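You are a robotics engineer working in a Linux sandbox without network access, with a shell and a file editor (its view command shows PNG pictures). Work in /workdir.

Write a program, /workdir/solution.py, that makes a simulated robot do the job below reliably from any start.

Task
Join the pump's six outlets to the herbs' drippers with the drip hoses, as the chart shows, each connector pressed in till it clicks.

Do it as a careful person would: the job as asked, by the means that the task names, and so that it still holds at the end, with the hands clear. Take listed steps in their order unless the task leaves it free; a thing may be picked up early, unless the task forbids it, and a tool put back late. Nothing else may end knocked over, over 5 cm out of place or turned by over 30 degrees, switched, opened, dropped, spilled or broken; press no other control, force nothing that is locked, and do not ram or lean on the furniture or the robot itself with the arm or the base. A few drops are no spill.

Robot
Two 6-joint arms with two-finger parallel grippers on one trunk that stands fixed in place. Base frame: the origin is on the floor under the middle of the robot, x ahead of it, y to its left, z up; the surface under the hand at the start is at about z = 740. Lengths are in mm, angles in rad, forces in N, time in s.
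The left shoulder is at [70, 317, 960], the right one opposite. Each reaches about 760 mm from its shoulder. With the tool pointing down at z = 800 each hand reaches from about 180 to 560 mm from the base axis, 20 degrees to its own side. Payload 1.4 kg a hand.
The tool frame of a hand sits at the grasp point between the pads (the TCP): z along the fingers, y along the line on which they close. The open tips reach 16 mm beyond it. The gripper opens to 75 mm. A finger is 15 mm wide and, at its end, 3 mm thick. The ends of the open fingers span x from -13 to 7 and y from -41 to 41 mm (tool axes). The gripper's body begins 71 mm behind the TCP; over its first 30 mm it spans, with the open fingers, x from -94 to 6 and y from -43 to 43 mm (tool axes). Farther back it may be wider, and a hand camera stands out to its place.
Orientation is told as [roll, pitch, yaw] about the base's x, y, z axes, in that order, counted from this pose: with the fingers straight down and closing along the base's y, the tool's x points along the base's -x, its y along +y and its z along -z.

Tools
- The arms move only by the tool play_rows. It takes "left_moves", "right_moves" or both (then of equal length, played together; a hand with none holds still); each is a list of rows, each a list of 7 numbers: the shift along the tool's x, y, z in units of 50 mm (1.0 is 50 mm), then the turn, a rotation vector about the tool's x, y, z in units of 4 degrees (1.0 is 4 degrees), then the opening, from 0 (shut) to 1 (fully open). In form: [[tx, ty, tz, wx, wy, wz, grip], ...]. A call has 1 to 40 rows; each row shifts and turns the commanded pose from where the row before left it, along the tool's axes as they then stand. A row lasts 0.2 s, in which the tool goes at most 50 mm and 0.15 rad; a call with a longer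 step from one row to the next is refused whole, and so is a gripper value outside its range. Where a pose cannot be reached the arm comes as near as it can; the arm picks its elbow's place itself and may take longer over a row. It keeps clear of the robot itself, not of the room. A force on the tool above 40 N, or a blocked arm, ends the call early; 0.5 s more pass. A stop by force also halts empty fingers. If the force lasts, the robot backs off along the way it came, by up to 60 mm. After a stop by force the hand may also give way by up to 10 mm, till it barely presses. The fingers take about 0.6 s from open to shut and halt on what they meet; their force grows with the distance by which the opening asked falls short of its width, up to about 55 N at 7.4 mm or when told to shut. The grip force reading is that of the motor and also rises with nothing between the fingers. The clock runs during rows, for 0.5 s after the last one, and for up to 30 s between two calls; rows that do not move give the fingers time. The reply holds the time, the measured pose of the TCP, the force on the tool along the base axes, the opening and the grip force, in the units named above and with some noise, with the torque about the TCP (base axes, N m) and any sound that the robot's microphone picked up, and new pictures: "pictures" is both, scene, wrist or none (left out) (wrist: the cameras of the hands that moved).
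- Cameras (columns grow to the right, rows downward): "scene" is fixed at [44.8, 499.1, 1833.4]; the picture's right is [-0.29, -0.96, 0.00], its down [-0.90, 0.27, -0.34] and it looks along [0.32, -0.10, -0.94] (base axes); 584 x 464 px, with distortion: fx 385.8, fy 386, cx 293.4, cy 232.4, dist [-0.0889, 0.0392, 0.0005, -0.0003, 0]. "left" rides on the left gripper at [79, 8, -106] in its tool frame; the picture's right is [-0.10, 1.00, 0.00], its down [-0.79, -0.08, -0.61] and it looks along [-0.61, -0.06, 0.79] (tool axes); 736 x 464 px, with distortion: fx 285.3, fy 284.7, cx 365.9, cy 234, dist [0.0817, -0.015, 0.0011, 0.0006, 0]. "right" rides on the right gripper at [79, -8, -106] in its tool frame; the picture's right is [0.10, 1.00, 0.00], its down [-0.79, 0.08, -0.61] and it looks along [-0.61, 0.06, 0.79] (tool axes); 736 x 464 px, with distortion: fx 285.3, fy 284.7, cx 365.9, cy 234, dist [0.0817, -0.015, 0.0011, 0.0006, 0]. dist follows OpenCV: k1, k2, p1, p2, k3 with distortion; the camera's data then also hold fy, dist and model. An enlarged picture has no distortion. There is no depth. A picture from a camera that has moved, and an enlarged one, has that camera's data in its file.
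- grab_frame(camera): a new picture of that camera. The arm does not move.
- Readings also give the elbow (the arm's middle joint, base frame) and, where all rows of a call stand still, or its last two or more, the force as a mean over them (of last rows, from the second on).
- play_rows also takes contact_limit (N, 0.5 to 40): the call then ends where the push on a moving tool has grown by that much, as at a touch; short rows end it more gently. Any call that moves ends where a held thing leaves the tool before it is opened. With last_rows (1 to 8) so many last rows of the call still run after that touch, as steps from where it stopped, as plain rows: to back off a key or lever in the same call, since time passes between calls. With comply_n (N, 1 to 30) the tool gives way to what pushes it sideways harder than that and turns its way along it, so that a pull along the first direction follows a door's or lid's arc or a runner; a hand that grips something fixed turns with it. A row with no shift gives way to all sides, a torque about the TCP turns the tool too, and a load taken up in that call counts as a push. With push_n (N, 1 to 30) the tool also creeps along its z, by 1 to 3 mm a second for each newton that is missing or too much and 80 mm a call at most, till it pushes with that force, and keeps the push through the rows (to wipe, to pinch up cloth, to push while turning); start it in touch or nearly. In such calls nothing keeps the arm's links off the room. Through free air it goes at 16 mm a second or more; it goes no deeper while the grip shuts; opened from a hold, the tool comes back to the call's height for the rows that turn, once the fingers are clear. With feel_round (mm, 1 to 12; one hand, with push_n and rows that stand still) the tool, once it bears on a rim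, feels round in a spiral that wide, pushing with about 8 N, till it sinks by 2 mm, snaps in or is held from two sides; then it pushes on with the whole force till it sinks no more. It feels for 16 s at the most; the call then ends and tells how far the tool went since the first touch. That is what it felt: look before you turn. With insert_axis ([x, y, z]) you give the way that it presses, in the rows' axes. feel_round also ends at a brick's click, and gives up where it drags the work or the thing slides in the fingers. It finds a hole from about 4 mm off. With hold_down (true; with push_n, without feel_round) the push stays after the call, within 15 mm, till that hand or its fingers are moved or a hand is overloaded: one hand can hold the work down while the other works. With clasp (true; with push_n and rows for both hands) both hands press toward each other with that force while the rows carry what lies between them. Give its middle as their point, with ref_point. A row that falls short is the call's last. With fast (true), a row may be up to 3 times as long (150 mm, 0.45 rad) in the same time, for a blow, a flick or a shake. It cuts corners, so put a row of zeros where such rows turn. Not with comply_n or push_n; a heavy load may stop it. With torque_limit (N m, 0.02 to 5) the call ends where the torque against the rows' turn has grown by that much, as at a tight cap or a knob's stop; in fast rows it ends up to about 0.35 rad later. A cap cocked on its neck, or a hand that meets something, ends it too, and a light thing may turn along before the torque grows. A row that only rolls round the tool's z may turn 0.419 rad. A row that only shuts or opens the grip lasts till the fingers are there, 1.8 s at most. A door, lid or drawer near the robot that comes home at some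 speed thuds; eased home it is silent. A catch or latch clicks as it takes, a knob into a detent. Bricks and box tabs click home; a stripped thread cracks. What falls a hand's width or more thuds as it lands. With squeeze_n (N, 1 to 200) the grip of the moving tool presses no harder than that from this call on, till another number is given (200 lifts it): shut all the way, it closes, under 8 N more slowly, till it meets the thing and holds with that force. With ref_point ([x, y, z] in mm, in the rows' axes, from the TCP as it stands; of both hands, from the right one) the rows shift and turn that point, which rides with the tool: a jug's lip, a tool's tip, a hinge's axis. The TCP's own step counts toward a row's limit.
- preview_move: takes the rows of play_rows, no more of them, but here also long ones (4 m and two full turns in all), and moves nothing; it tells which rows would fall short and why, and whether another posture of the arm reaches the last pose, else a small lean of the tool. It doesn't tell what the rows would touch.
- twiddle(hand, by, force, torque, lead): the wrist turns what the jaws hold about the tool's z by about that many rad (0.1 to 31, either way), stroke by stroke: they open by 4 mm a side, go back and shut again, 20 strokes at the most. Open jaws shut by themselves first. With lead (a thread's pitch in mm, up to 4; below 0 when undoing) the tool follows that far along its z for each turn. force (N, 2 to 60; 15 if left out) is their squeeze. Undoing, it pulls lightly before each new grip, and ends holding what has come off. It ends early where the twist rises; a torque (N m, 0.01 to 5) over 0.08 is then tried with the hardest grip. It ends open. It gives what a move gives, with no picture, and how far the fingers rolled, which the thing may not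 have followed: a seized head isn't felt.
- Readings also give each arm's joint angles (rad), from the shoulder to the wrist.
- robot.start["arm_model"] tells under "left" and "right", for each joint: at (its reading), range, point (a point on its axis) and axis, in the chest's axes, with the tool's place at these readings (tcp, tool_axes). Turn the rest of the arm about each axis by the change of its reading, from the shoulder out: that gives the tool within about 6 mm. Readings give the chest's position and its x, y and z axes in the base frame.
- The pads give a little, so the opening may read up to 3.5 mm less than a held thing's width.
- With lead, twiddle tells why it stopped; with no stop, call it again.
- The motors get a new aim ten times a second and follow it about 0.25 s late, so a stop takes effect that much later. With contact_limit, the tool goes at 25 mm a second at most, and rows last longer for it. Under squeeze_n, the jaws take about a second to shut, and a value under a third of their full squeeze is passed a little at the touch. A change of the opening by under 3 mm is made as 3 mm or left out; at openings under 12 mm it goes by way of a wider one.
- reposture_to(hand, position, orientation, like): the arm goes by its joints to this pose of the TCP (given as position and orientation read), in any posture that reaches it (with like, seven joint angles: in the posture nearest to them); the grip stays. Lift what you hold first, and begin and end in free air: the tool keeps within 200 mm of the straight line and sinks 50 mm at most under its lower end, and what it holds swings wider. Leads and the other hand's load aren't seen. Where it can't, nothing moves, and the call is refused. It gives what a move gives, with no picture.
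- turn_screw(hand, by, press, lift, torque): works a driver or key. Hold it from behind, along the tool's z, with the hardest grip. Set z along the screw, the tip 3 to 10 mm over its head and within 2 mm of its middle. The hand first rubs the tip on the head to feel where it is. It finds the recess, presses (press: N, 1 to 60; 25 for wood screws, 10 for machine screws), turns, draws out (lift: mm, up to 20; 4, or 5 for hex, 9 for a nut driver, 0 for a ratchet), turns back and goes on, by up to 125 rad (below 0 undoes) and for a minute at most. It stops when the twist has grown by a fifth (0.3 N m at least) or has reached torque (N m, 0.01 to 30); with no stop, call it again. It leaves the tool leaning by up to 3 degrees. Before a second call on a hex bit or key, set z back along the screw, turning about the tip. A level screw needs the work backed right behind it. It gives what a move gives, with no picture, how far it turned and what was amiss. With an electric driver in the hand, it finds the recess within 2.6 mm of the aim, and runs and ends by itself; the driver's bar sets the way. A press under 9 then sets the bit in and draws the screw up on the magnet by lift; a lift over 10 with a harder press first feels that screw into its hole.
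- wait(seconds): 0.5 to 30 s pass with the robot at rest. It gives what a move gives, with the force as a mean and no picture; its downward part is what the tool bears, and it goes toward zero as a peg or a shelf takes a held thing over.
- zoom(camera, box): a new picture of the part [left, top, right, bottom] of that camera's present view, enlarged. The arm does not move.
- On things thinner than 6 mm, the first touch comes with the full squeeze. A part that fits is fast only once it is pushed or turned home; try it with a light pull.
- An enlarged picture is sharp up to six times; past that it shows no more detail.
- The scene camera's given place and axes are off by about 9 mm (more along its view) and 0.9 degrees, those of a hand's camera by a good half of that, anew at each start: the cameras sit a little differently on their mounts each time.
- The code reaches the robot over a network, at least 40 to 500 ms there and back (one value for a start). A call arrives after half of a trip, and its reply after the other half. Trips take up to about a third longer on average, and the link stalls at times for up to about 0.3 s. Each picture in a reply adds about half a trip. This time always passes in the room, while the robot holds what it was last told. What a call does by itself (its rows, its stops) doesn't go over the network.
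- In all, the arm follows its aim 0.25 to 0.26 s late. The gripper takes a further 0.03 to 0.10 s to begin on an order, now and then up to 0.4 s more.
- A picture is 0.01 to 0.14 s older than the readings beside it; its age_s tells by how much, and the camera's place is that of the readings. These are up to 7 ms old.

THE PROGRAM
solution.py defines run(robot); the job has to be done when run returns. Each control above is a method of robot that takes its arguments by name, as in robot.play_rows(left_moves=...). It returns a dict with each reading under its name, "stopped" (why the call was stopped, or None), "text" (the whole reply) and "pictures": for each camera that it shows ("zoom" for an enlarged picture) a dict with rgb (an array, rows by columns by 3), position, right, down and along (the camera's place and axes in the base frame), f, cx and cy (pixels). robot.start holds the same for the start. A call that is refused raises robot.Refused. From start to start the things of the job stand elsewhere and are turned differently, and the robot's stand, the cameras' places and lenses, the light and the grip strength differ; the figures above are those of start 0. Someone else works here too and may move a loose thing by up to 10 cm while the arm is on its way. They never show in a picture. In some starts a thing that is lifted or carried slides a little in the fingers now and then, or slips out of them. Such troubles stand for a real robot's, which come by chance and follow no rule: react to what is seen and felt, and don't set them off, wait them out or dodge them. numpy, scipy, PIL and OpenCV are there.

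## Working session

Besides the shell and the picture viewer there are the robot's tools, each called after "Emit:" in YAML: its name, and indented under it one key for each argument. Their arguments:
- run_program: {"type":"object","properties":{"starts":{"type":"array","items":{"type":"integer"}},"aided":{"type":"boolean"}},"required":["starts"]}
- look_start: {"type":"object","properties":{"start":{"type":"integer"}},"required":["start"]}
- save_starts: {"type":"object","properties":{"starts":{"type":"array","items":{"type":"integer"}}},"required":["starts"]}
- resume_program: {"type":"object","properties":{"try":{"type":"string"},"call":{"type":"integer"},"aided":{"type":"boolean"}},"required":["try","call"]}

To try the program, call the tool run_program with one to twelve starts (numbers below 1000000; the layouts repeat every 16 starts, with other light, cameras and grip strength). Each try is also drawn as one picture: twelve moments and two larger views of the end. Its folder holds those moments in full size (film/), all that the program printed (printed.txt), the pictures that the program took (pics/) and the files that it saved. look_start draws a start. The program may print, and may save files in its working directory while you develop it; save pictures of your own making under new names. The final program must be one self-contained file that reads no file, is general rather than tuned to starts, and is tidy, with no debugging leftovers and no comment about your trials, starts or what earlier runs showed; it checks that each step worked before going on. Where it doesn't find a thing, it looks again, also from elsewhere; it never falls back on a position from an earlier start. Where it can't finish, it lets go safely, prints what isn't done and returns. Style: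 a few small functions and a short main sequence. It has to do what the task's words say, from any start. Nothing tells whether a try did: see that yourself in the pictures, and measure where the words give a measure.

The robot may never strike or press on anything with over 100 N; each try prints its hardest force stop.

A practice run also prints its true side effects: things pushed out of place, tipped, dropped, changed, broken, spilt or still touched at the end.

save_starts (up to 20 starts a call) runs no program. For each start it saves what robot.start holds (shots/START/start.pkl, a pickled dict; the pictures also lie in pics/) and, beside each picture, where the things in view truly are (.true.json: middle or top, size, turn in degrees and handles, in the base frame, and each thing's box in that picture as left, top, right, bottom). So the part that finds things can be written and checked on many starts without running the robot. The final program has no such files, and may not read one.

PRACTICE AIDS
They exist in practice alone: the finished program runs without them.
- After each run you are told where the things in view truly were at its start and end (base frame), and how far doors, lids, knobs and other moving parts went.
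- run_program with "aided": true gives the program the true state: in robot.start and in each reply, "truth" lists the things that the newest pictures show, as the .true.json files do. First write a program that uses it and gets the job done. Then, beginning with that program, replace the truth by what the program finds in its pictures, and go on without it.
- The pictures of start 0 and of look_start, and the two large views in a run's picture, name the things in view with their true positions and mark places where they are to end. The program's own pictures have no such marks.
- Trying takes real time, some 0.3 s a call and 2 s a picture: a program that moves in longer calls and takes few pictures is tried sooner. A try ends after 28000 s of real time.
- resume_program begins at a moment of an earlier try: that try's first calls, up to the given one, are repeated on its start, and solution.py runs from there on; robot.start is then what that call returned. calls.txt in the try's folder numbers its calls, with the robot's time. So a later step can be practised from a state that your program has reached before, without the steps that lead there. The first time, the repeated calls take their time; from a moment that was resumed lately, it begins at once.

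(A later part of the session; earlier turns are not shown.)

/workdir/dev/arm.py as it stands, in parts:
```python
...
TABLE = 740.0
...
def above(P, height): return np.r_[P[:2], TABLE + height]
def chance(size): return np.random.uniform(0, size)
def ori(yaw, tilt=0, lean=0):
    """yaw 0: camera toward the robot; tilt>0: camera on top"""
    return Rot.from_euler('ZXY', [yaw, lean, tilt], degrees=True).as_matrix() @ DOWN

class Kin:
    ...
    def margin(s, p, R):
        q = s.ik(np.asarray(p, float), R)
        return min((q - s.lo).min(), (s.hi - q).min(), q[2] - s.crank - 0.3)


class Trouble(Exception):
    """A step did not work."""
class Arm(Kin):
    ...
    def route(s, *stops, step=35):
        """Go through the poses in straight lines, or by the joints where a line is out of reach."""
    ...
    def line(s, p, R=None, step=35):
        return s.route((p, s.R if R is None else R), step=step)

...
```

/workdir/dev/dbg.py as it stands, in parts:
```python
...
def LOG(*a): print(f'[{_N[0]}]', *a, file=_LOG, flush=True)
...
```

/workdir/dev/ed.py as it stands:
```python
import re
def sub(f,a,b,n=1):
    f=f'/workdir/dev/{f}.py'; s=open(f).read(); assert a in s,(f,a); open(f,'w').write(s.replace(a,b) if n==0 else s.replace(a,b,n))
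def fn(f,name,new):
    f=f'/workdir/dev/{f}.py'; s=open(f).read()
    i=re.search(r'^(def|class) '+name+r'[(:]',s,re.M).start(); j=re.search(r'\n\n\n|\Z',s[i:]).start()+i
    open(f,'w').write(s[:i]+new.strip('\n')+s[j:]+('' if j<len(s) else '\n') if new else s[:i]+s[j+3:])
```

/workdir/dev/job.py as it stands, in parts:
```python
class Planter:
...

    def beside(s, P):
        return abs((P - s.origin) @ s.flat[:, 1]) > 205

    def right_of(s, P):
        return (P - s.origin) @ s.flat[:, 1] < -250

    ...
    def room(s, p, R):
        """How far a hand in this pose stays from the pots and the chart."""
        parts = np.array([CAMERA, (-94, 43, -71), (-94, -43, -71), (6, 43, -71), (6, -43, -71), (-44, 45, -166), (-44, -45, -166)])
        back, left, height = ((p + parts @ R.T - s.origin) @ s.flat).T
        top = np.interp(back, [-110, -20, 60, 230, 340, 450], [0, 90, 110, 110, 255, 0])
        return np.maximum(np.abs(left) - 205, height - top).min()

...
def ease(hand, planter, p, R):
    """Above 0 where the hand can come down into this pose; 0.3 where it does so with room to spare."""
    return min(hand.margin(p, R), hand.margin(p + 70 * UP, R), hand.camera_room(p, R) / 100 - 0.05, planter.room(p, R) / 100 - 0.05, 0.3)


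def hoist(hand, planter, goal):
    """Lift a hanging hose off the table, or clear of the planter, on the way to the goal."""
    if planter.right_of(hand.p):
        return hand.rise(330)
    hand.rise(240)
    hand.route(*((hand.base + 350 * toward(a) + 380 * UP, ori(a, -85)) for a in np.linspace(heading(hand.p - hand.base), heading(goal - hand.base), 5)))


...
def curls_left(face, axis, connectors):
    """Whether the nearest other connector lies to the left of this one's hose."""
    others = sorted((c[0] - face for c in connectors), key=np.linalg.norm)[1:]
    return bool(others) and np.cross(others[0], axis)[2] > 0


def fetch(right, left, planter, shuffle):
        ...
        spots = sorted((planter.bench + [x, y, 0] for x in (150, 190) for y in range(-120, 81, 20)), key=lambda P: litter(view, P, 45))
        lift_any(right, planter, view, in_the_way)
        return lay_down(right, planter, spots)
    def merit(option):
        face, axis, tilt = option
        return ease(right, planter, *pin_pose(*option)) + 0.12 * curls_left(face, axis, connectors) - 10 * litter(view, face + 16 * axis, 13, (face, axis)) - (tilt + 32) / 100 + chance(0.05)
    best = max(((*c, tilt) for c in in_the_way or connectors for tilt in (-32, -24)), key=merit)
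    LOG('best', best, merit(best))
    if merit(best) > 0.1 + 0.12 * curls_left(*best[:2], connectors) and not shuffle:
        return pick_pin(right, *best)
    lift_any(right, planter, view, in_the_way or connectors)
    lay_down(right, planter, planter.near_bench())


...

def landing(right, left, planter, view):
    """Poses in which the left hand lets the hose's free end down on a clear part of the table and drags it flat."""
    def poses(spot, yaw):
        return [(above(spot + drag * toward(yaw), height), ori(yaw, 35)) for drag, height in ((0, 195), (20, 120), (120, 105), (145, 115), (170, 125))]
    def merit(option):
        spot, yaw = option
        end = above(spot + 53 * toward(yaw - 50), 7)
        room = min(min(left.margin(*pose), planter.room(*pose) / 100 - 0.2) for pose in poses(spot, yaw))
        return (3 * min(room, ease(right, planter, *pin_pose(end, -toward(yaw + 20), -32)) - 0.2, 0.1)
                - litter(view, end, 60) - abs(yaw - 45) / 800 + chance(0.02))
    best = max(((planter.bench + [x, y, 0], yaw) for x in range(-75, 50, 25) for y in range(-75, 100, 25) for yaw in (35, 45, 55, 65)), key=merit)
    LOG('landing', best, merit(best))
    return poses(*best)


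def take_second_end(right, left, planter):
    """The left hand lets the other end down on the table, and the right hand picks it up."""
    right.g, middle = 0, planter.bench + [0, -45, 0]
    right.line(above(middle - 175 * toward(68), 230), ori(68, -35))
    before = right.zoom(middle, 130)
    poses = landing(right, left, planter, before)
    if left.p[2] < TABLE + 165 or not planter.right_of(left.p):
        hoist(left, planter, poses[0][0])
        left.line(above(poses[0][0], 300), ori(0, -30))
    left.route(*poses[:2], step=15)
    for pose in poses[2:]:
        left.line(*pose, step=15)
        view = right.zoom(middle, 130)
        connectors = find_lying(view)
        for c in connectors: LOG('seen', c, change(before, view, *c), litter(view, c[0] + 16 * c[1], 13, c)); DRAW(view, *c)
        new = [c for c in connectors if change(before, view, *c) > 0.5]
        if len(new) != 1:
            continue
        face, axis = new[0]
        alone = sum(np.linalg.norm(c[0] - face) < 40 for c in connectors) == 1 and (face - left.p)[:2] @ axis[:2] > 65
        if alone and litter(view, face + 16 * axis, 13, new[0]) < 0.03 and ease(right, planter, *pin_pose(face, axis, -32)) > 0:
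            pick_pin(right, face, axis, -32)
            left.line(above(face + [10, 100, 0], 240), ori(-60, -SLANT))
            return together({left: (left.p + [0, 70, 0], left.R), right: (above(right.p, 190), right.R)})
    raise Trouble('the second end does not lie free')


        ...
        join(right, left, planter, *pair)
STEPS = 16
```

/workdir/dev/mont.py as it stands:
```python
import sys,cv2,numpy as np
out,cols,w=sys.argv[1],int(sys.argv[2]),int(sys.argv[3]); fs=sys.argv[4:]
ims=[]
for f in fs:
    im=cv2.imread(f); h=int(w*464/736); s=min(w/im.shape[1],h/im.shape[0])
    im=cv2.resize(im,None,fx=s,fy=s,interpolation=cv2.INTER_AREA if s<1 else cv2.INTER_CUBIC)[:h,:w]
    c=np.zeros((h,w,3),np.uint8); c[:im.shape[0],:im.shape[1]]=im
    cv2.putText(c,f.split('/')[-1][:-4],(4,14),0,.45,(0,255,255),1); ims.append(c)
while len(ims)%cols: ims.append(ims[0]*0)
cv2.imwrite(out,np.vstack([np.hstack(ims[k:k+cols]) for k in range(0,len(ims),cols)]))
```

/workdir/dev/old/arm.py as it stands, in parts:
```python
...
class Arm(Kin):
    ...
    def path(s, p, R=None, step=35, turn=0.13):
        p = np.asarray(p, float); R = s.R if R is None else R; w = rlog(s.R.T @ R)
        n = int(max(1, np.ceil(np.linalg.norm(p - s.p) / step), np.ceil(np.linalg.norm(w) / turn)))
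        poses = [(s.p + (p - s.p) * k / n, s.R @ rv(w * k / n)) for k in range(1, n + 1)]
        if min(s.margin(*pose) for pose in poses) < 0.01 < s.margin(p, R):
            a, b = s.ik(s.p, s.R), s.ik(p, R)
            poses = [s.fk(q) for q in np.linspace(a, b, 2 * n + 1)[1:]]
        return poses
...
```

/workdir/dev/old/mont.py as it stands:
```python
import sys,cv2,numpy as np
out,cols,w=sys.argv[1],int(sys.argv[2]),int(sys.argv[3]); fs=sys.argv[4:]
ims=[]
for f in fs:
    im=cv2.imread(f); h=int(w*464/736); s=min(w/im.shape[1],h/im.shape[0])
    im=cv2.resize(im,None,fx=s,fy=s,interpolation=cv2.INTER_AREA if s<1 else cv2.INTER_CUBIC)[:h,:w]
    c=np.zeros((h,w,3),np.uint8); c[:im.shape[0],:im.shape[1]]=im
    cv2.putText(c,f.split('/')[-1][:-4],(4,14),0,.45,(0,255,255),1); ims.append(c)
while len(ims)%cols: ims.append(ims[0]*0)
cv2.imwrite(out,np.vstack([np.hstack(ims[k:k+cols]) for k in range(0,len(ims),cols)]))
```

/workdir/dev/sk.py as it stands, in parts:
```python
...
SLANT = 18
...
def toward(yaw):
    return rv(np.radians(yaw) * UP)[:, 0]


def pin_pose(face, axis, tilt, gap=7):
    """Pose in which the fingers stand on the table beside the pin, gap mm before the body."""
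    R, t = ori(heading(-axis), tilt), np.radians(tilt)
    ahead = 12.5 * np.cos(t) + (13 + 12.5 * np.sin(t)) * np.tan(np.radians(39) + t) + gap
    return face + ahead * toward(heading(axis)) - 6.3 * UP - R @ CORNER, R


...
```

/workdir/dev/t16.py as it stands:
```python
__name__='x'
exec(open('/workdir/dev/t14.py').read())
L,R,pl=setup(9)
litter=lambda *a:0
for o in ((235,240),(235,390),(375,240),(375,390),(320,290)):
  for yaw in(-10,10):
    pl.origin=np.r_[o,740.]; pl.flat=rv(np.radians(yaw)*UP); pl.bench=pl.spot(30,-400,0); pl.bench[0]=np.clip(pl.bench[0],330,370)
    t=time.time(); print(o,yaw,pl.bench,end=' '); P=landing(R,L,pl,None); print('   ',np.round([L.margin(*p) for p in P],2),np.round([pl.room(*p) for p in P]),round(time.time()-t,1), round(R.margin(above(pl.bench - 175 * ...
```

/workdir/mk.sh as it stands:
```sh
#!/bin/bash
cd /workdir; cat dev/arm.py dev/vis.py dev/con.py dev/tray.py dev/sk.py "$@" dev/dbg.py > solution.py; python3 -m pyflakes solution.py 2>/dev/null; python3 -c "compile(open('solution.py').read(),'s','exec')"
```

```bash
cd /workdir; python3 dev/mont.py tmp/m.jpg 4 440 $(ls runs/030_start12/pics/*zoom.png | sed -n '1p;3p;4p;6p;7p;9p;13p;15p') $(ls runs/029_start10/pics/*zoom.png | sed -n '1p;3p;4p;6p')
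```

```text
(no output)
```

View /workdir/tmp/m.jpg

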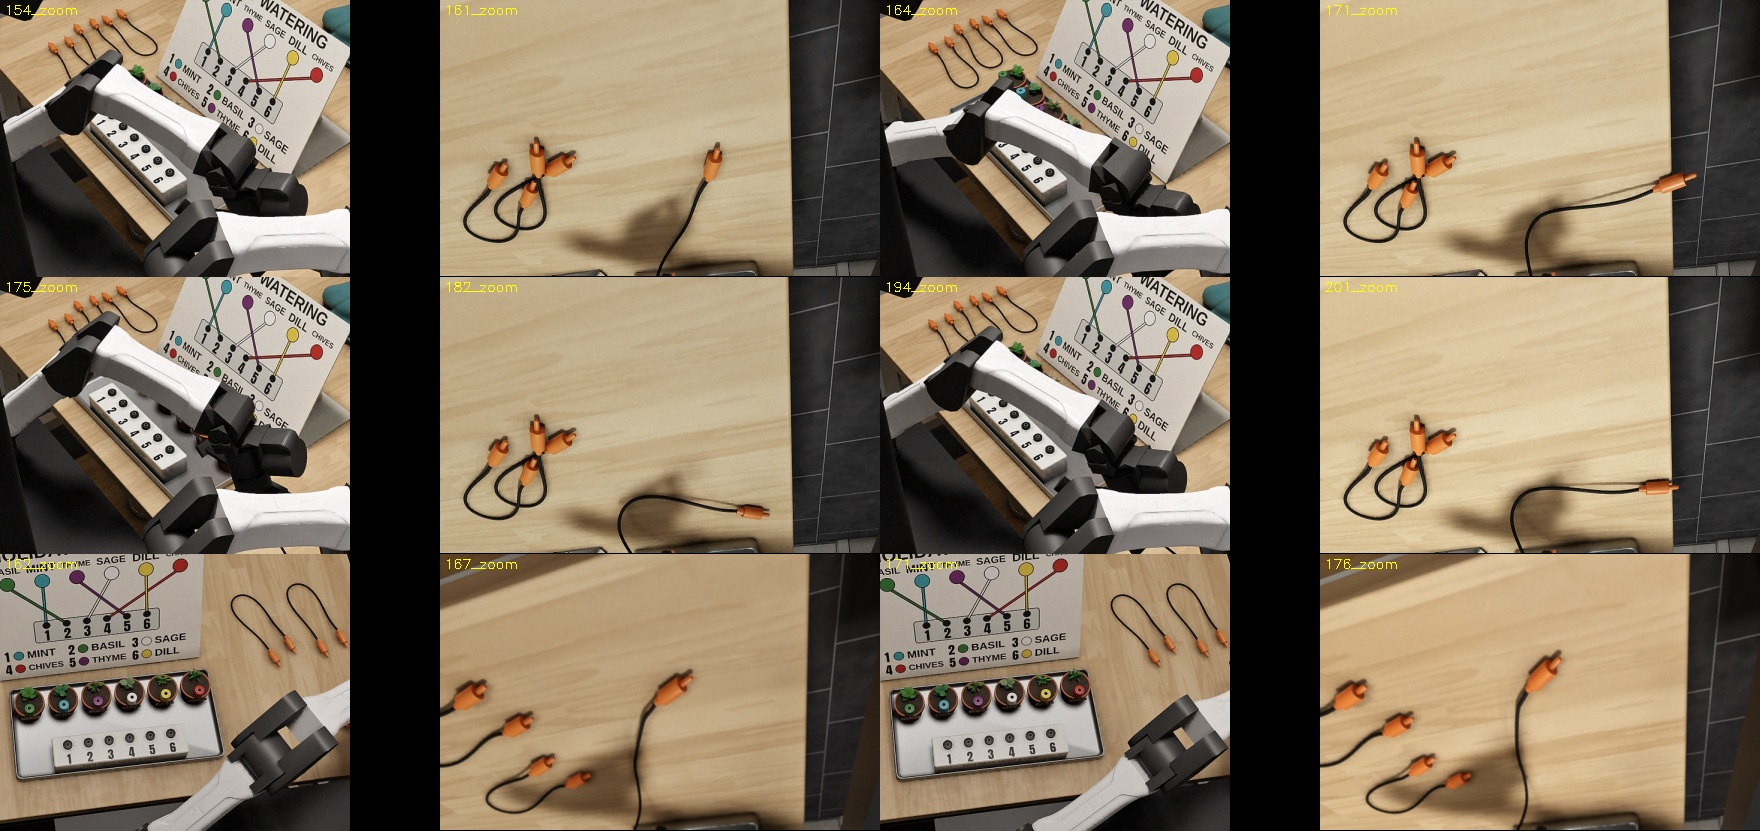

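```bash
cd /workdir; cat > tmp/e.py <<'E'
import sys; sys.path.insert(0,'/workdir/dev')
from ed import *
fn('job','landing','''
def landing(right, left, planter, view):
    """Poses in which the left hand lets the hose's free end down on a clear part of the table and drags it flat."""
    def drags(spot, yaw):
        return [(above(spot + drag * toward(yaw), height), ori(yaw, 35)) for drag, height in ((45, 120), (120, 105), (145, 115), (170, 125))]
    def merit(option):
        spot, yaw = option
        end = spot + [20, 20, 7]
        room = min(min(left.margin(*pose), planter.room(*pose) / 100 - 0.2) for pose in drags(spot, yaw))
        return (3 * min(room, ease(right, planter, *pin_pose(end, -toward(yaw), -32)) - 0.2, planter.local(end)[0] / 100 + 0.4, 0.1)
                - litter(view, end, 60) - abs(yaw - 45) / 800 + chance(0.02))
    spot, yaw = max(((planter.bench + [x, y, 0], yaw) for x in range(-75, 50, 15) for y in range(-90, 100, 20) for yaw in (35, 45, 55, 65)), key=merit)
    LOG('landing', (spot, yaw), merit((spot, yaw)), right.curl)
    if right.curl:
        return [(above(spot, 300), ori(0, -30)), (above(spot, 195), ori(yaw, 35))] + drags(spot, yaw)
    return [(above(spot + [0, 50, 0], height), ori(-50, -SLANT)) for height in (280, 160)] + drags(spot, yaw)
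''')
sub('job','''    if left.p[2] < TABLE + 165 or not planter.right_of(left.p):
        hoist(left, planter, poses[0][0])
        left.line(above(poses[0][0], 300), ori(0, -30))
    left.route(*poses[:2], step=15)
    for pose in poses[2:]:''','''    hoist(left, planter, poses[0][0])
    left.route(*poses[:3], step=15)
    for pose in poses[3:]:''')
sub('job','''    raise Trouble('the second end does''','''    right.curl = not right.curl
    raise Trouble('the second end does''')
sub('job',' + 0.12 * curls_left(face, axis, connectors) - 10',' - 10')
sub('job','''    if merit(best) > 0.1 + 0.12 * curls_left(*best[:2], connectors) and not shuffle:
''','''    if merit(best) > 0.1 and not shuffle:
        right.curl = curls_left(*best[:2], connectors)
''')
sub('job','''        return abs((P - s.origin) @ s.flat[:, 1]) > 205''','''        return abs(s.local(P)[1]) > 205''')
sub('job','''        return (P - s.origin) @ s.flat[:, 1] < -250''','''        return s.local(P)[1] < -230''')
sub('job','''    def beside''','''    def local(s, P):
        return (P - s.origin) @ s.flat

    def beside''')
sub('job','((p + parts @ R.T - s.origin) @ s.flat).T','s.local(p + parts @ R.T).T')
sub('job','STEPS = 16','STEPS = 15')
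E
python3 tmp/e.py && ./mk.sh dev/job.py; sed -i 's/^litter=/R.curl=0;litter=/' dev/t16.py; python3 dev/t16.py | sed 's/  */ /g' | paste - - | cut -c1-200
```

```text
(235, 240) -10 [ 330. -159.13 740. ] landing (array([ 270. , -249.13, 740. ]), 55) -0.17826317173848022 0	 [-0.3 -0.3 0.12 0.3 0.36 0.42] [236. 145. 105. 37. 14. 19.] 0.2 0.18
(235, 240) 10 [ 334. -148.71 740. ] landing (array([ 304. , -238.71, 740. ]), 55) 0.3022438611868959 0	 [-0.3 -0.3 0.2 0.33 0.3 0.25] [246. 184. 122. 80. 62. 45.] 0.2 0.21
(235, 390) -10 [330. -9.13 740. ] landing (array([270. , -99.13, 740. ]), 55) -0.17088633638948908 0	 [0.26 0.75 0.4 0.63 0.58 0.49] [236. 145. 105. 37. 14. 19.] 0.2 0.61
(235, 390) 10 [334. 1.29 740. ] landing (array([289. , -88.71, 740. ]), 55) 0.3045792088117754 0	 [0.26 0.75 0.46 0.6 0.51 0.42] [250. 181. 121. 77. 60. 42.] 0.2 0.64
(375, 240) -10 [ 335.08 -159.13 740. ] landing (array([ 305.08, -249.13, 740. ]), 55) -0.029223743686991054 0	 [-0.3 -0.3 0.09 0.23 0.21 0.15] [247. 189. 123. 55. 33. 19.] 0.2 0.19
(375, 240) 10 [ 370. -148.71 740. ] landing (array([ 385. , -218.71, 740. ]), 65) -0.23432071031590976 0	 [-0.3 -0.3 0.04 0.25 0.24 0.21] [273. 154. 91. 29. 13. 19.] 0.2 0.26
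(375, 390) -10 [335.08 -9.13 740. ] landing (array([260.08, -99.13, 740. ]), 65) 0.2243005152909714 0	 [0.27 0.75 0.15 0.4 0.49 0.57] [266. 197. 128. 56. 32. 30.] 0.2 0.61
(375, 390) 10 [370. 1.29 740. ] landing (array([415. , -88.71, 740. ]), 65) -0.039999909432996736 0	 [-0.3 0.51 0.42 0.38 0.29 0.18] [254. 179. 115. 54. 34. 19.] 0.2 0.64
(320, 290) -10 [ 330. -109.13 740. ] landing (array([ 285. , -199.13, 740. ]), 55) -0.03178197612220233 0	 [-0.3 0.39 0.23 0.42 0.48 0.45] [239. 183. 117. 49. 26. 19.] 0.2 0.31
(320, 290) 10 [370. -98.71 740. ] landing (array([ 340. , -188.71, 740. ]), 55) -0.005517387951181818 0	 [-0.3 0.17 0.28 0.26 0.19 0.07] [267. 175. 124. 71. 54. 36.] 0.2 0.39
```

```bash
cd /workdir; ./mk.sh dev/job.py
```

```text
(no output)
```

Emit:
run_program:
  starts: [0,1,2,3,4,5,10,12]
  aided: true

```text
start 0: the program ran to its end; ended at 1316 s after 1014 calls; force stops 0; side effects: none; picture: runs/031_start0/film.png
truly, at the start (base frame, mm): drip hose middle [376.0, -34.0, 743.0]; hose connector middle [292.0, -78.0, 747.0], turned 93.0 degrees; hose connector middle [281.0, -40.0, 747.0], turned -72.0 degrees; drip hose middle [314.0, 666.0, 742.0]; hose connector middle [318.0, 762.0, 747.0], turned -16.0 degrees; hose connector middle [357.0, 752.0, 747.0], turned 168.0 degrees; drip hose middle [398.0, 677.0, 742.0]; hose connector middle [402.0, 773.0, 747.0], turned -17.0 degrees; hose connector middle [441.0, 763.0, 747.0], turned 168.0 degrees; drip hose middle [505.0, 661.0, 742.0]; hose connector middle [486.0, 754.0, 747.0], turned -3.0 degrees; hose connector middle [526.0, 754.0, 747.0], turned -178.0 degrees; drip hose middle [444.0, -9.0, 743.0]; hose connector middle [356.0, 28.0, 747.0], turned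 48.0 degrees; hose connector middle [379.0, 61.0, 747.0], turned -81.0 degrees; drip hose middle [515.0, -126.0, 742.0]
truly, at the end (base frame, mm): drip hose middle [389.0, 302.0, 837.0]; hose connector middle [314.0, 272.0, 807.0], turned 147.0 degrees; hose connector middle [390.0, 361.0, 833.0], turned -34.0 degrees; drip hose middle [314.0, 666.0, 742.0]; hose connector middle [318.0, 762.0, 747.0], turned -16.0 degrees; hose connector middle [357.0, 752.0, 747.0], turned 168.0 degrees; drip hose middle [375.0, 283.0, 849.0]; hose connector middle [317.0, 352.0, 807.0], turned 24.0 degrees; hose connector middle [387.0, 295.0, 833.0], turned -15.0 degrees; drip hose middle [322.0, -39.0, 744.0]; hose connector middle [363.0, -123.0, 761.0], turned -102.0 degrees; hose connector middle [357.0, -119.0, 747.0], turned -140.0 degrees; drip hose middle [401.0, 429.0, 840.0]; hose connector middle [320.0, 392.0, 808.0], turned 124.0 degrees; hose connector middle [397.0, 493.0, 833.0], turned -17.0 degrees; drip hose middle [400.0, 403.0, 841.0]
<run_path>.Trouble: too many steps

start 1: the program ran to its end; ended at 1849 s after 1200 calls; force stops 0; side effects: none; picture: runs/031_start1/film.png
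truly, at the start (base frame, mm): drip hose middle [499.0, -119.0, 744.0]; hose connector middle [406.0, -120.0, 748.0], turned 54.0 degrees; hose connector middle [408.0, -95.0, 747.0], turned 74.0 degrees; drip hose middle [387.0, 600.0, 742.0]; hose connector middle [377.0, 695.0, 747.0], turned -9.0 degrees; hose connector middle [417.0, 691.0, 747.0], turned 176.0 degrees; drip hose middle [476.0, 627.0, 742.0]; hose connector middle [455.0, 720.0, 747.0], turned -1.0 degrees; hose connector middle [495.0, 721.0, 747.0], turned -177.0 degrees; drip hose middle [570.0, 619.0, 742.0]; hose connector middle [540.0, 709.0, 747.0], turned 4.0 degrees; hose connector middle [580.0, 714.0, 747.0], turned -171.0 degrees; drip hose middle [520.0, -33.0, 742.0]; hose connector middle [425.0, -45.0, 747.0], turned 83.0 degrees; hose connector middle [429.0, -5.0, 747.0], turned -93.0 degrees; drip hose middle [440.0, -155.0, 743.0]
truly, at the end (base frame, mm): drip hose middle [427.0, 333.0, 842.0]; hose connector middle [417.0, 357.0, 833.0], turned -18.0 degrees; hose connector middle [346.0, 349.0, 807.0], turned -46.0 degrees; drip hose middle [403.0, 207.0, 849.0]; hose connector middle [433.0, 226.0, 833.0], turned -28.0 degrees; hose connector middle [355.0, 270.0, 807.0], turned -84.0 degrees; drip hose middle [438.0, 122.0, 841.0]; hose connector middle [369.0, 151.0, 807.0], turned 106.0 degrees; hose connector middle [440.0, 160.0, 833.0], turned -19.0 degrees; drip hose middle [396.0, 137.0, 869.0]; hose connector middle [359.0, 230.0, 808.0], turned 78.0 degrees; hose connector middle [448.0, 95.0, 833.0], turned -19.0 degrees; drip hose middle [425.0, 357.0, 848.0]; hose connector middle [409.0, 422.0, 834.0], turned -43.0 degrees; hose connector middle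 [350.0, 310.0, 807.0], turned -8.0 degrees; drip hose middle [436.0, 224.0, 825.0]

start 2: the program ran to its end; ended at 442 s after 282 calls; force stops 0; side effects: dp hose5 a is still touched; picture: runs/031_start2/film.png
truly, at the start (base frame, mm): drip hose middle [377.0, -65.0, 742.0]; hose connector middle [282.0, -78.0, 747.0], turned 83.0 degrees; hose connector middle [285.0, -38.0, 747.0], turned -92.0 degrees; drip hose middle [299.0, 645.0, 742.0]; hose connector middle [316.0, 739.0, 747.0], turned -25.0 degrees; hose connector middle [354.0, 724.0, 747.0], turned 160.0 degrees; drip hose middle [430.0, 663.0, 742.0]; hose connector middle [410.0, 756.0, 747.0], turned -2.0 degrees; hose connector middle [450.0, 756.0, 747.0], turned -178.0 degrees; drip hose middle [506.0, 684.0, 742.0]; hose connector middle [483.0, 777.0, 747.0], turned 0.0 degrees; hose connector middle [523.0, 778.0, 747.0], turned -176.0 degrees; drip hose middle [470.0, 62.0, 744.0]; hose connector middle [377.0, 46.0, 747.0], turned -70.0 degrees; hose connector middle [376.0, 85.0, 747.0], turned 94.0 degrees; drip hose middle [454.0, -164.0, 742.0]
truly, at the end (base frame, mm): drip hose middle [649.0, -158.0, 743.0]; hose connector middle [546.0, -190.0, 748.0], turned 44.0 degrees; hose connector middle [568.0, -133.0, 747.0], turned -78.0 degrees; drip hose middle [299.0, 645.0, 742.0]; hose connector middle [316.0, 739.0, 747.0], turned -25.0 degrees; hose connector middle [354.0, 724.0, 747.0], turned 160.0 degrees; drip hose middle [430.0, 663.0, 742.0]; hose connector middle [410.0, 756.0, 747.0], turned -2.0 degrees; hose connector middle [450.0, 756.0, 747.0], turned -178.0 degrees; drip hose middle [506.0, 684.0, 742.0]; hose connector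 middle [483.0, 777.0, 747.0], turned 0.0 degrees; hose connector middle [523.0, 778.0, 747.0], turned -176.0 degrees; drip hose middle [349.0, -166.0, 773.0]; hose connector middle [320.0, -122.0, 783.0], turned 9.0 degrees; hose connector middle [327.0, -226.0, 749.0], turned 109.0 degrees; drip hose middle [737.0, -69.0, 743.0]
<run_path>.Trouble: too many steps

start 3: the program ran to its end; ended at 822 s after 563 calls; force stops 7, the hardest at 74 N; side effects: dp hose5 a is still touched; dp chart is still touched; picture: runs/031_start3/film.png
truly, at the start (base frame, mm): drip hose middle [426.0, -112.0, 742.0]; hose connector middle [342.0, -157.0, 747.0], turned 104.0 degrees; hose connector middle [331.0, -118.0, 747.0], turned -72.0 degrees; drip hose middle [427.0, 619.0, 744.0]; hose connector middle [386.0, 705.0, 747.0], turned 11.0 degrees; hose connector middle [424.0, 715.0, 747.0], turned 15.0 degrees; drip hose middle [482.0, 613.0, 742.0]; hose connector middle [460.0, 706.0, 747.0], turned -2.0 degrees; hose connector middle [500.0, 706.0, 747.0], turned -177.0 degrees; drip hose middle [556.0, 624.0, 742.0]; hose connector middle [534.0, 716.0, 747.0], turned -1.0 degrees; hose connector middle [574.0, 717.0, 747.0], turned -176.0 degrees; drip hose middle [547.0, 64.0, 745.0]; hose connector middle [475.0, 3.0, 747.0], turned -60.0 degrees; hose connector middle [454.0, 37.0, 747.0], turned 123.0 degrees; drip hose middle [590.0, -178.0, 742.0]
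truly, at the end (base frame, mm): drip hose middle [431.0, 394.0, 852.0]; hose connector middle [417.0, 453.0, 833.0], turned -17.0 degrees; hose connector middle [352.0, 344.0, 807.0], turned -5.0 degrees; drip hose middle [427.0, 619.0, 744.0]; hose connector middle [386.0, 705.0, 747.0], turned 11.0 degrees; hose connector middle [424.0, 715.0, 747.0], turned 15.0 degrees; drip hose middle [482.0, 613.0, 742.0]; hose connector middle [460.0, 706.0, 747.0], turned -2.0 degrees; hose connector middle [500.0, 706.0, 747.0], turned -177.0 degrees; drip hose middle [556.0, 624.0, 742.0]; hose connector middle [534.0, 716.0, 747.0], turned -1.0 degrees; hose connector middle [574.0, 717.0, 747.0], turned -176.0 degrees; drip hose middle [489.0, -124.0, 866.0]; hose connector middle [387.0, -175.0, 857.0], turned -12.0 degrees; hose connector middle [528.0, -67.0, 862.0], turned -169.0 degrees; drip hose middle [433.0, 375.0, 848.0]
<run_path>.Trouble: too many steps

start 4: the program ran to its end; ended at 10 s after 14 calls; force stops 0; side effects: none; picture: runs/031_start4/film.png
truly, at the start (base frame, mm): drip hose middle [349.0, -40.0, 743.0]; hose connector middle [253.0, -49.0, 747.0], turned 80.0 degrees; hose connector middle [260.0, -9.0, 747.0], turned 53.0 degrees; drip hose middle [341.0, 655.0, 742.0]; hose connector middle [336.0, 751.0, 747.0], turned -12.0 degrees; hose connector middle [376.0, 744.0, 747.0], turned 173.0 degrees; drip hose middle [430.0, 663.0, 742.0]; hose connector middle [410.0, 756.0, 747.0], turned -2.0 degrees; hose connector middle [450.0, 756.0, 747.0], turned -178.0 degrees; drip hose middle [498.0, 663.0, 742.0]; hose connector middle [478.0, 756.0, 747.0], turned -2.0 degrees; hose connector middle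 [518.0, 756.0, 747.0], turned -178.0 degrees; drip hose middle [522.0, 37.0, 742.0]; hose connector middle [427.0, 25.0, 747.0], turned 84.0 degrees; hose connector middle [430.0, 65.0, 747.0], turned -93.0 degrees; drip hose middle [435.0, -43.0, 743.0]
truly, at the end (base frame, mm): drip hose middle [349.0, -40.0, 743.0]; hose connector middle [253.0, -49.0, 747.0], turned 80.0 degrees; hose connector middle [260.0, -9.0, 747.0], turned 53.0 degrees; drip hose middle [341.0, 655.0, 742.0]; hose connector middle [336.0, 751.0, 747.0], turned -12.0 degrees; hose connector middle [376.0, 744.0, 747.0], turned 173.0 degrees; drip hose middle [430.0, 663.0, 742.0]; hose connector middle [410.0, 756.0, 747.0], turned -2.0 degrees; hose connector middle [450.0, 756.0, 747.0], turned -178.0 degrees; drip hose middle [498.0, 663.0, 742.0]; hose connector middle [478.0, 756.0, 747.0], turned -2.0 degrees; hose connector middle [518.0, 756.0, 747.0], turned -178.0 degrees; drip hose middle [522.0, 37.0, 742.0]; hose connector middle [427.0, 25.0, 747.0], turned 84.0 degrees; hose connector middle [430.0, 65.0, 747.0], turned -93.0 degrees; drip hose middle [435.0, -43.0, 743.0]
<run_path>.Trouble: the fingertips are not to be seen

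start 5: the program ran to its end; ended at 1816 s after 1366 calls; force stops 0; side effects: none; picture: runs/031_start5/film.png
truly, at the start (base frame, mm): drip hose middle [370.0, -88.0, 743.0]; hose connector middle [276.0, -105.0, 747.0], turned 9.0 degrees; hose connector middle [277.0, -65.0, 747.0], turned -91.0 degrees; drip hose middle [312.0, 659.0, 742.0]; hose connector middle [311.0, 755.0, 747.0], turned -14.0 degrees; hose connector middle [350.0, 747.0, 747.0], turned 171.0 degrees; drip hose middle [406.0, 676.0, 742.0]; hose connector middle [394.0, 771.0, 747.0], turned -7.0 degrees; hose connector middle [434.0, 768.0, 747.0], turned 178.0 degrees; drip hose middle [514.0, 663.0, 742.0]; hose connector middle [486.0, 754.0, 747.0], turned 3.0 degrees; hose connector middle [526.0, 758.0, 747.0], turned -173.0 degrees; drip hose middle [501.0, 30.0, 742.0]; hose connector middle [415.0, -12.0, 747.0], turned 102.0 degrees; hose connector middle [405.0, 27.0, 747.0], turned -73.0 degrees; drip hose middle [481.0, -115.0, 743.0]
truly, at the end (base frame, mm): drip hose middle [387.0, 389.0, 860.0]; hose connector middle [395.0, 427.0, 833.0], turned -11.0 degrees; hose connector middle [323.0, 428.0, 807.0], turned -65.0 degrees; drip hose middle [396.0, 191.0, 850.0]; hose connector middle [396.0, 229.0, 833.0], turned -34.0 degrees; hose connector middle [324.0, 228.0, 807.0], turned -60.0 degrees; drip hose middle [386.0, 284.0, 851.0]; hose connector middle [324.0, 348.0, 807.0], turned 35.0 degrees; hose connector middle [396.0, 295.0, 835.0], turned -30.0 degrees; drip hose middle [368.0, 240.0, 886.0]; hose connector middle [324.0, 308.0, 808.0], turned 28.0 degrees; hose connector middle [396.0, 164.0, 833.0], turned -8.0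 degrees; drip hose middle [405.0, 425.0, 847.0]; hose connector middle [324.0, 388.0, 807.0], turned 99.0 degrees; hose connector middle [395.0, 493.0, 833.0], turned -33.0 degrees; drip hose middle [397.0, 293.0, 843.0]

start 10: the program ran to its end; ended at 1956 s after 1439 calls; force stops 0; side effects: none; picture: runs/031_start10/film.png
truly, at the start (base frame, mm): drip hose middle [367.0, -82.0, 745.0]; hose connector middle [276.0, -115.0, 747.0], turned 93.0 degrees; hose connector middle [273.0, -75.0, 747.0], turned 95.0 degrees; drip hose middle [356.0, 638.0, 742.0]; hose connector middle [320.0, 727.0, 747.0], turned 8.0 degrees; hose connector middle [360.0, 734.0, 747.0], turned -167.0 degrees; drip hose middle [430.0, 661.0, 742.0]; hose connector middle [405.0, 753.0, 747.0], turned 1.0 degrees; hose connector middle [445.0, 755.0, 747.0], turned -174.0 degrees; drip hose middle [507.0, 677.0, 742.0]; hose connector middle [487.0, 771.0, 747.0], turned -2.0 degrees; hose connector middle [527.0, 771.0, 747.0], turned -177.0 degrees; drip hose middle [410.0, -57.0, 743.0]; hose connector middle [322.0, -18.0, 747.0], turned 50.0 degrees; hose connector middle [346.0, 14.0, 747.0], turned -125.0 degrees; drip hose middle [469.0, -134.0, 743.0]
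truly, at the end (base frame, mm): drip hose middle [393.0, 264.0, 843.0]; hose connector middle [314.0, 231.0, 807.0], turned 130.0 degrees; hose connector middle [387.0, 323.0, 833.0], turned -27.0 degrees; drip hose middle [439.0, 214.0, 838.0]; hose connector middle [387.0, 256.0, 833.0], turned -13.0 degrees; hose connector middle [389.0, 157.0, 765.0], turned 74.0 degrees; drip hose middle [405.0, 250.0, 844.0]; hose connector middle [418.0, 157.0, 765.0], turned 72.0 degrees; hose connector middle [315.0, 311.0, 807.0], turned -42.0 degrees; drip hose middle [382.0, 160.0, 848.0]; hose connector middle [313.0, 191.0, 807.0], turned 144.0 degrees; hose connector middle [385.0, 191.0, 833.0], turned -12.0 degrees; drip hose middle [395.0, 387.0, 853.0]; hose connector middle [389.0, 454.0, 833.0], turned 4.0 degrees; hose connector middle [316.0, 351.0, 807.0], turned -27.0 degrees; drip hose middle [392.0, 363.0, 846.0]
<run_path>.Trouble: too many steps

start 12: the program ran to its end; ended at 1690 s after 1279 calls; force stops 0; side effects: none; picture: runs/031_start12/film.png
truly, at the start (base frame, mm): drip hose middle [502.0, -115.0, 742.0]; hose connector middle [408.0, -135.0, 747.0], turned 88.0 degrees; hose connector middle [408.0, -95.0, 747.0], turned -88.0 degrees; drip hose middle [388.0, 601.0, 742.0]; hose connector middle [377.0, 696.0, 747.0], turned -8.0 degrees; hose connector middle [417.0, 692.0, 747.0], turned 177.0 degrees; drip hose middle [467.0, 625.0, 742.0]; hose connector middle [458.0, 720.0, 747.0], turned -9.0 degrees; hose connector middle [498.0, 715.0, 747.0], turned 176.0 degrees; drip hose middle [548.0, 613.0, 742.0]; hose connector middle [528.0, 706.0, 747.0], turned -2.0 degrees; hose connector middle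 [568.0, 706.0, 747.0], turned -178.0 degrees; drip hose middle [545.0, 17.0, 742.0]; hose connector middle [452.0, -6.0, 747.0], turned 90.0 degrees; hose connector middle [451.0, 34.0, 747.0], turned -86.0 degrees; drip hose middle [502.0, -183.0, 742.0]
truly, at the end (base frame, mm): drip hose middle [419.0, 359.0, 845.0]; hose connector middle [343.0, 384.0, 807.0], turned 97.0 degrees; hose connector middle [415.0, 385.0, 833.0], turned -14.0 degrees; drip hose middle [404.0, 236.0, 851.0]; hose connector middle [345.0, 304.0, 807.0], turned 42.0 degrees; hose connector middle [418.0, 253.0, 835.0], turned -16.0 degrees; drip hose middle [421.0, 155.0, 849.0]; hose connector middle [347.0, 184.0, 807.0], turned 100.0 degrees; hose connector middle [419.0, 187.0, 833.0], turned -13.0 degrees; drip hose middle [366.0, 182.0, 877.0]; hose connector middle [345.0, 264.0, 808.0], turned 73.0 degrees; hose connector middle [420.0, 120.0, 834.0], turned -11.0 degrees; drip hose middle [424.0, 386.0, 848.0]; hose connector middle [414.0, 451.0, 833.0], turned -36.0 degrees; hose connector middle [344.0, 345.0, 807.0], turned -26.0 degrees; drip hose middle [427.0, 254.0, 848.0]
```

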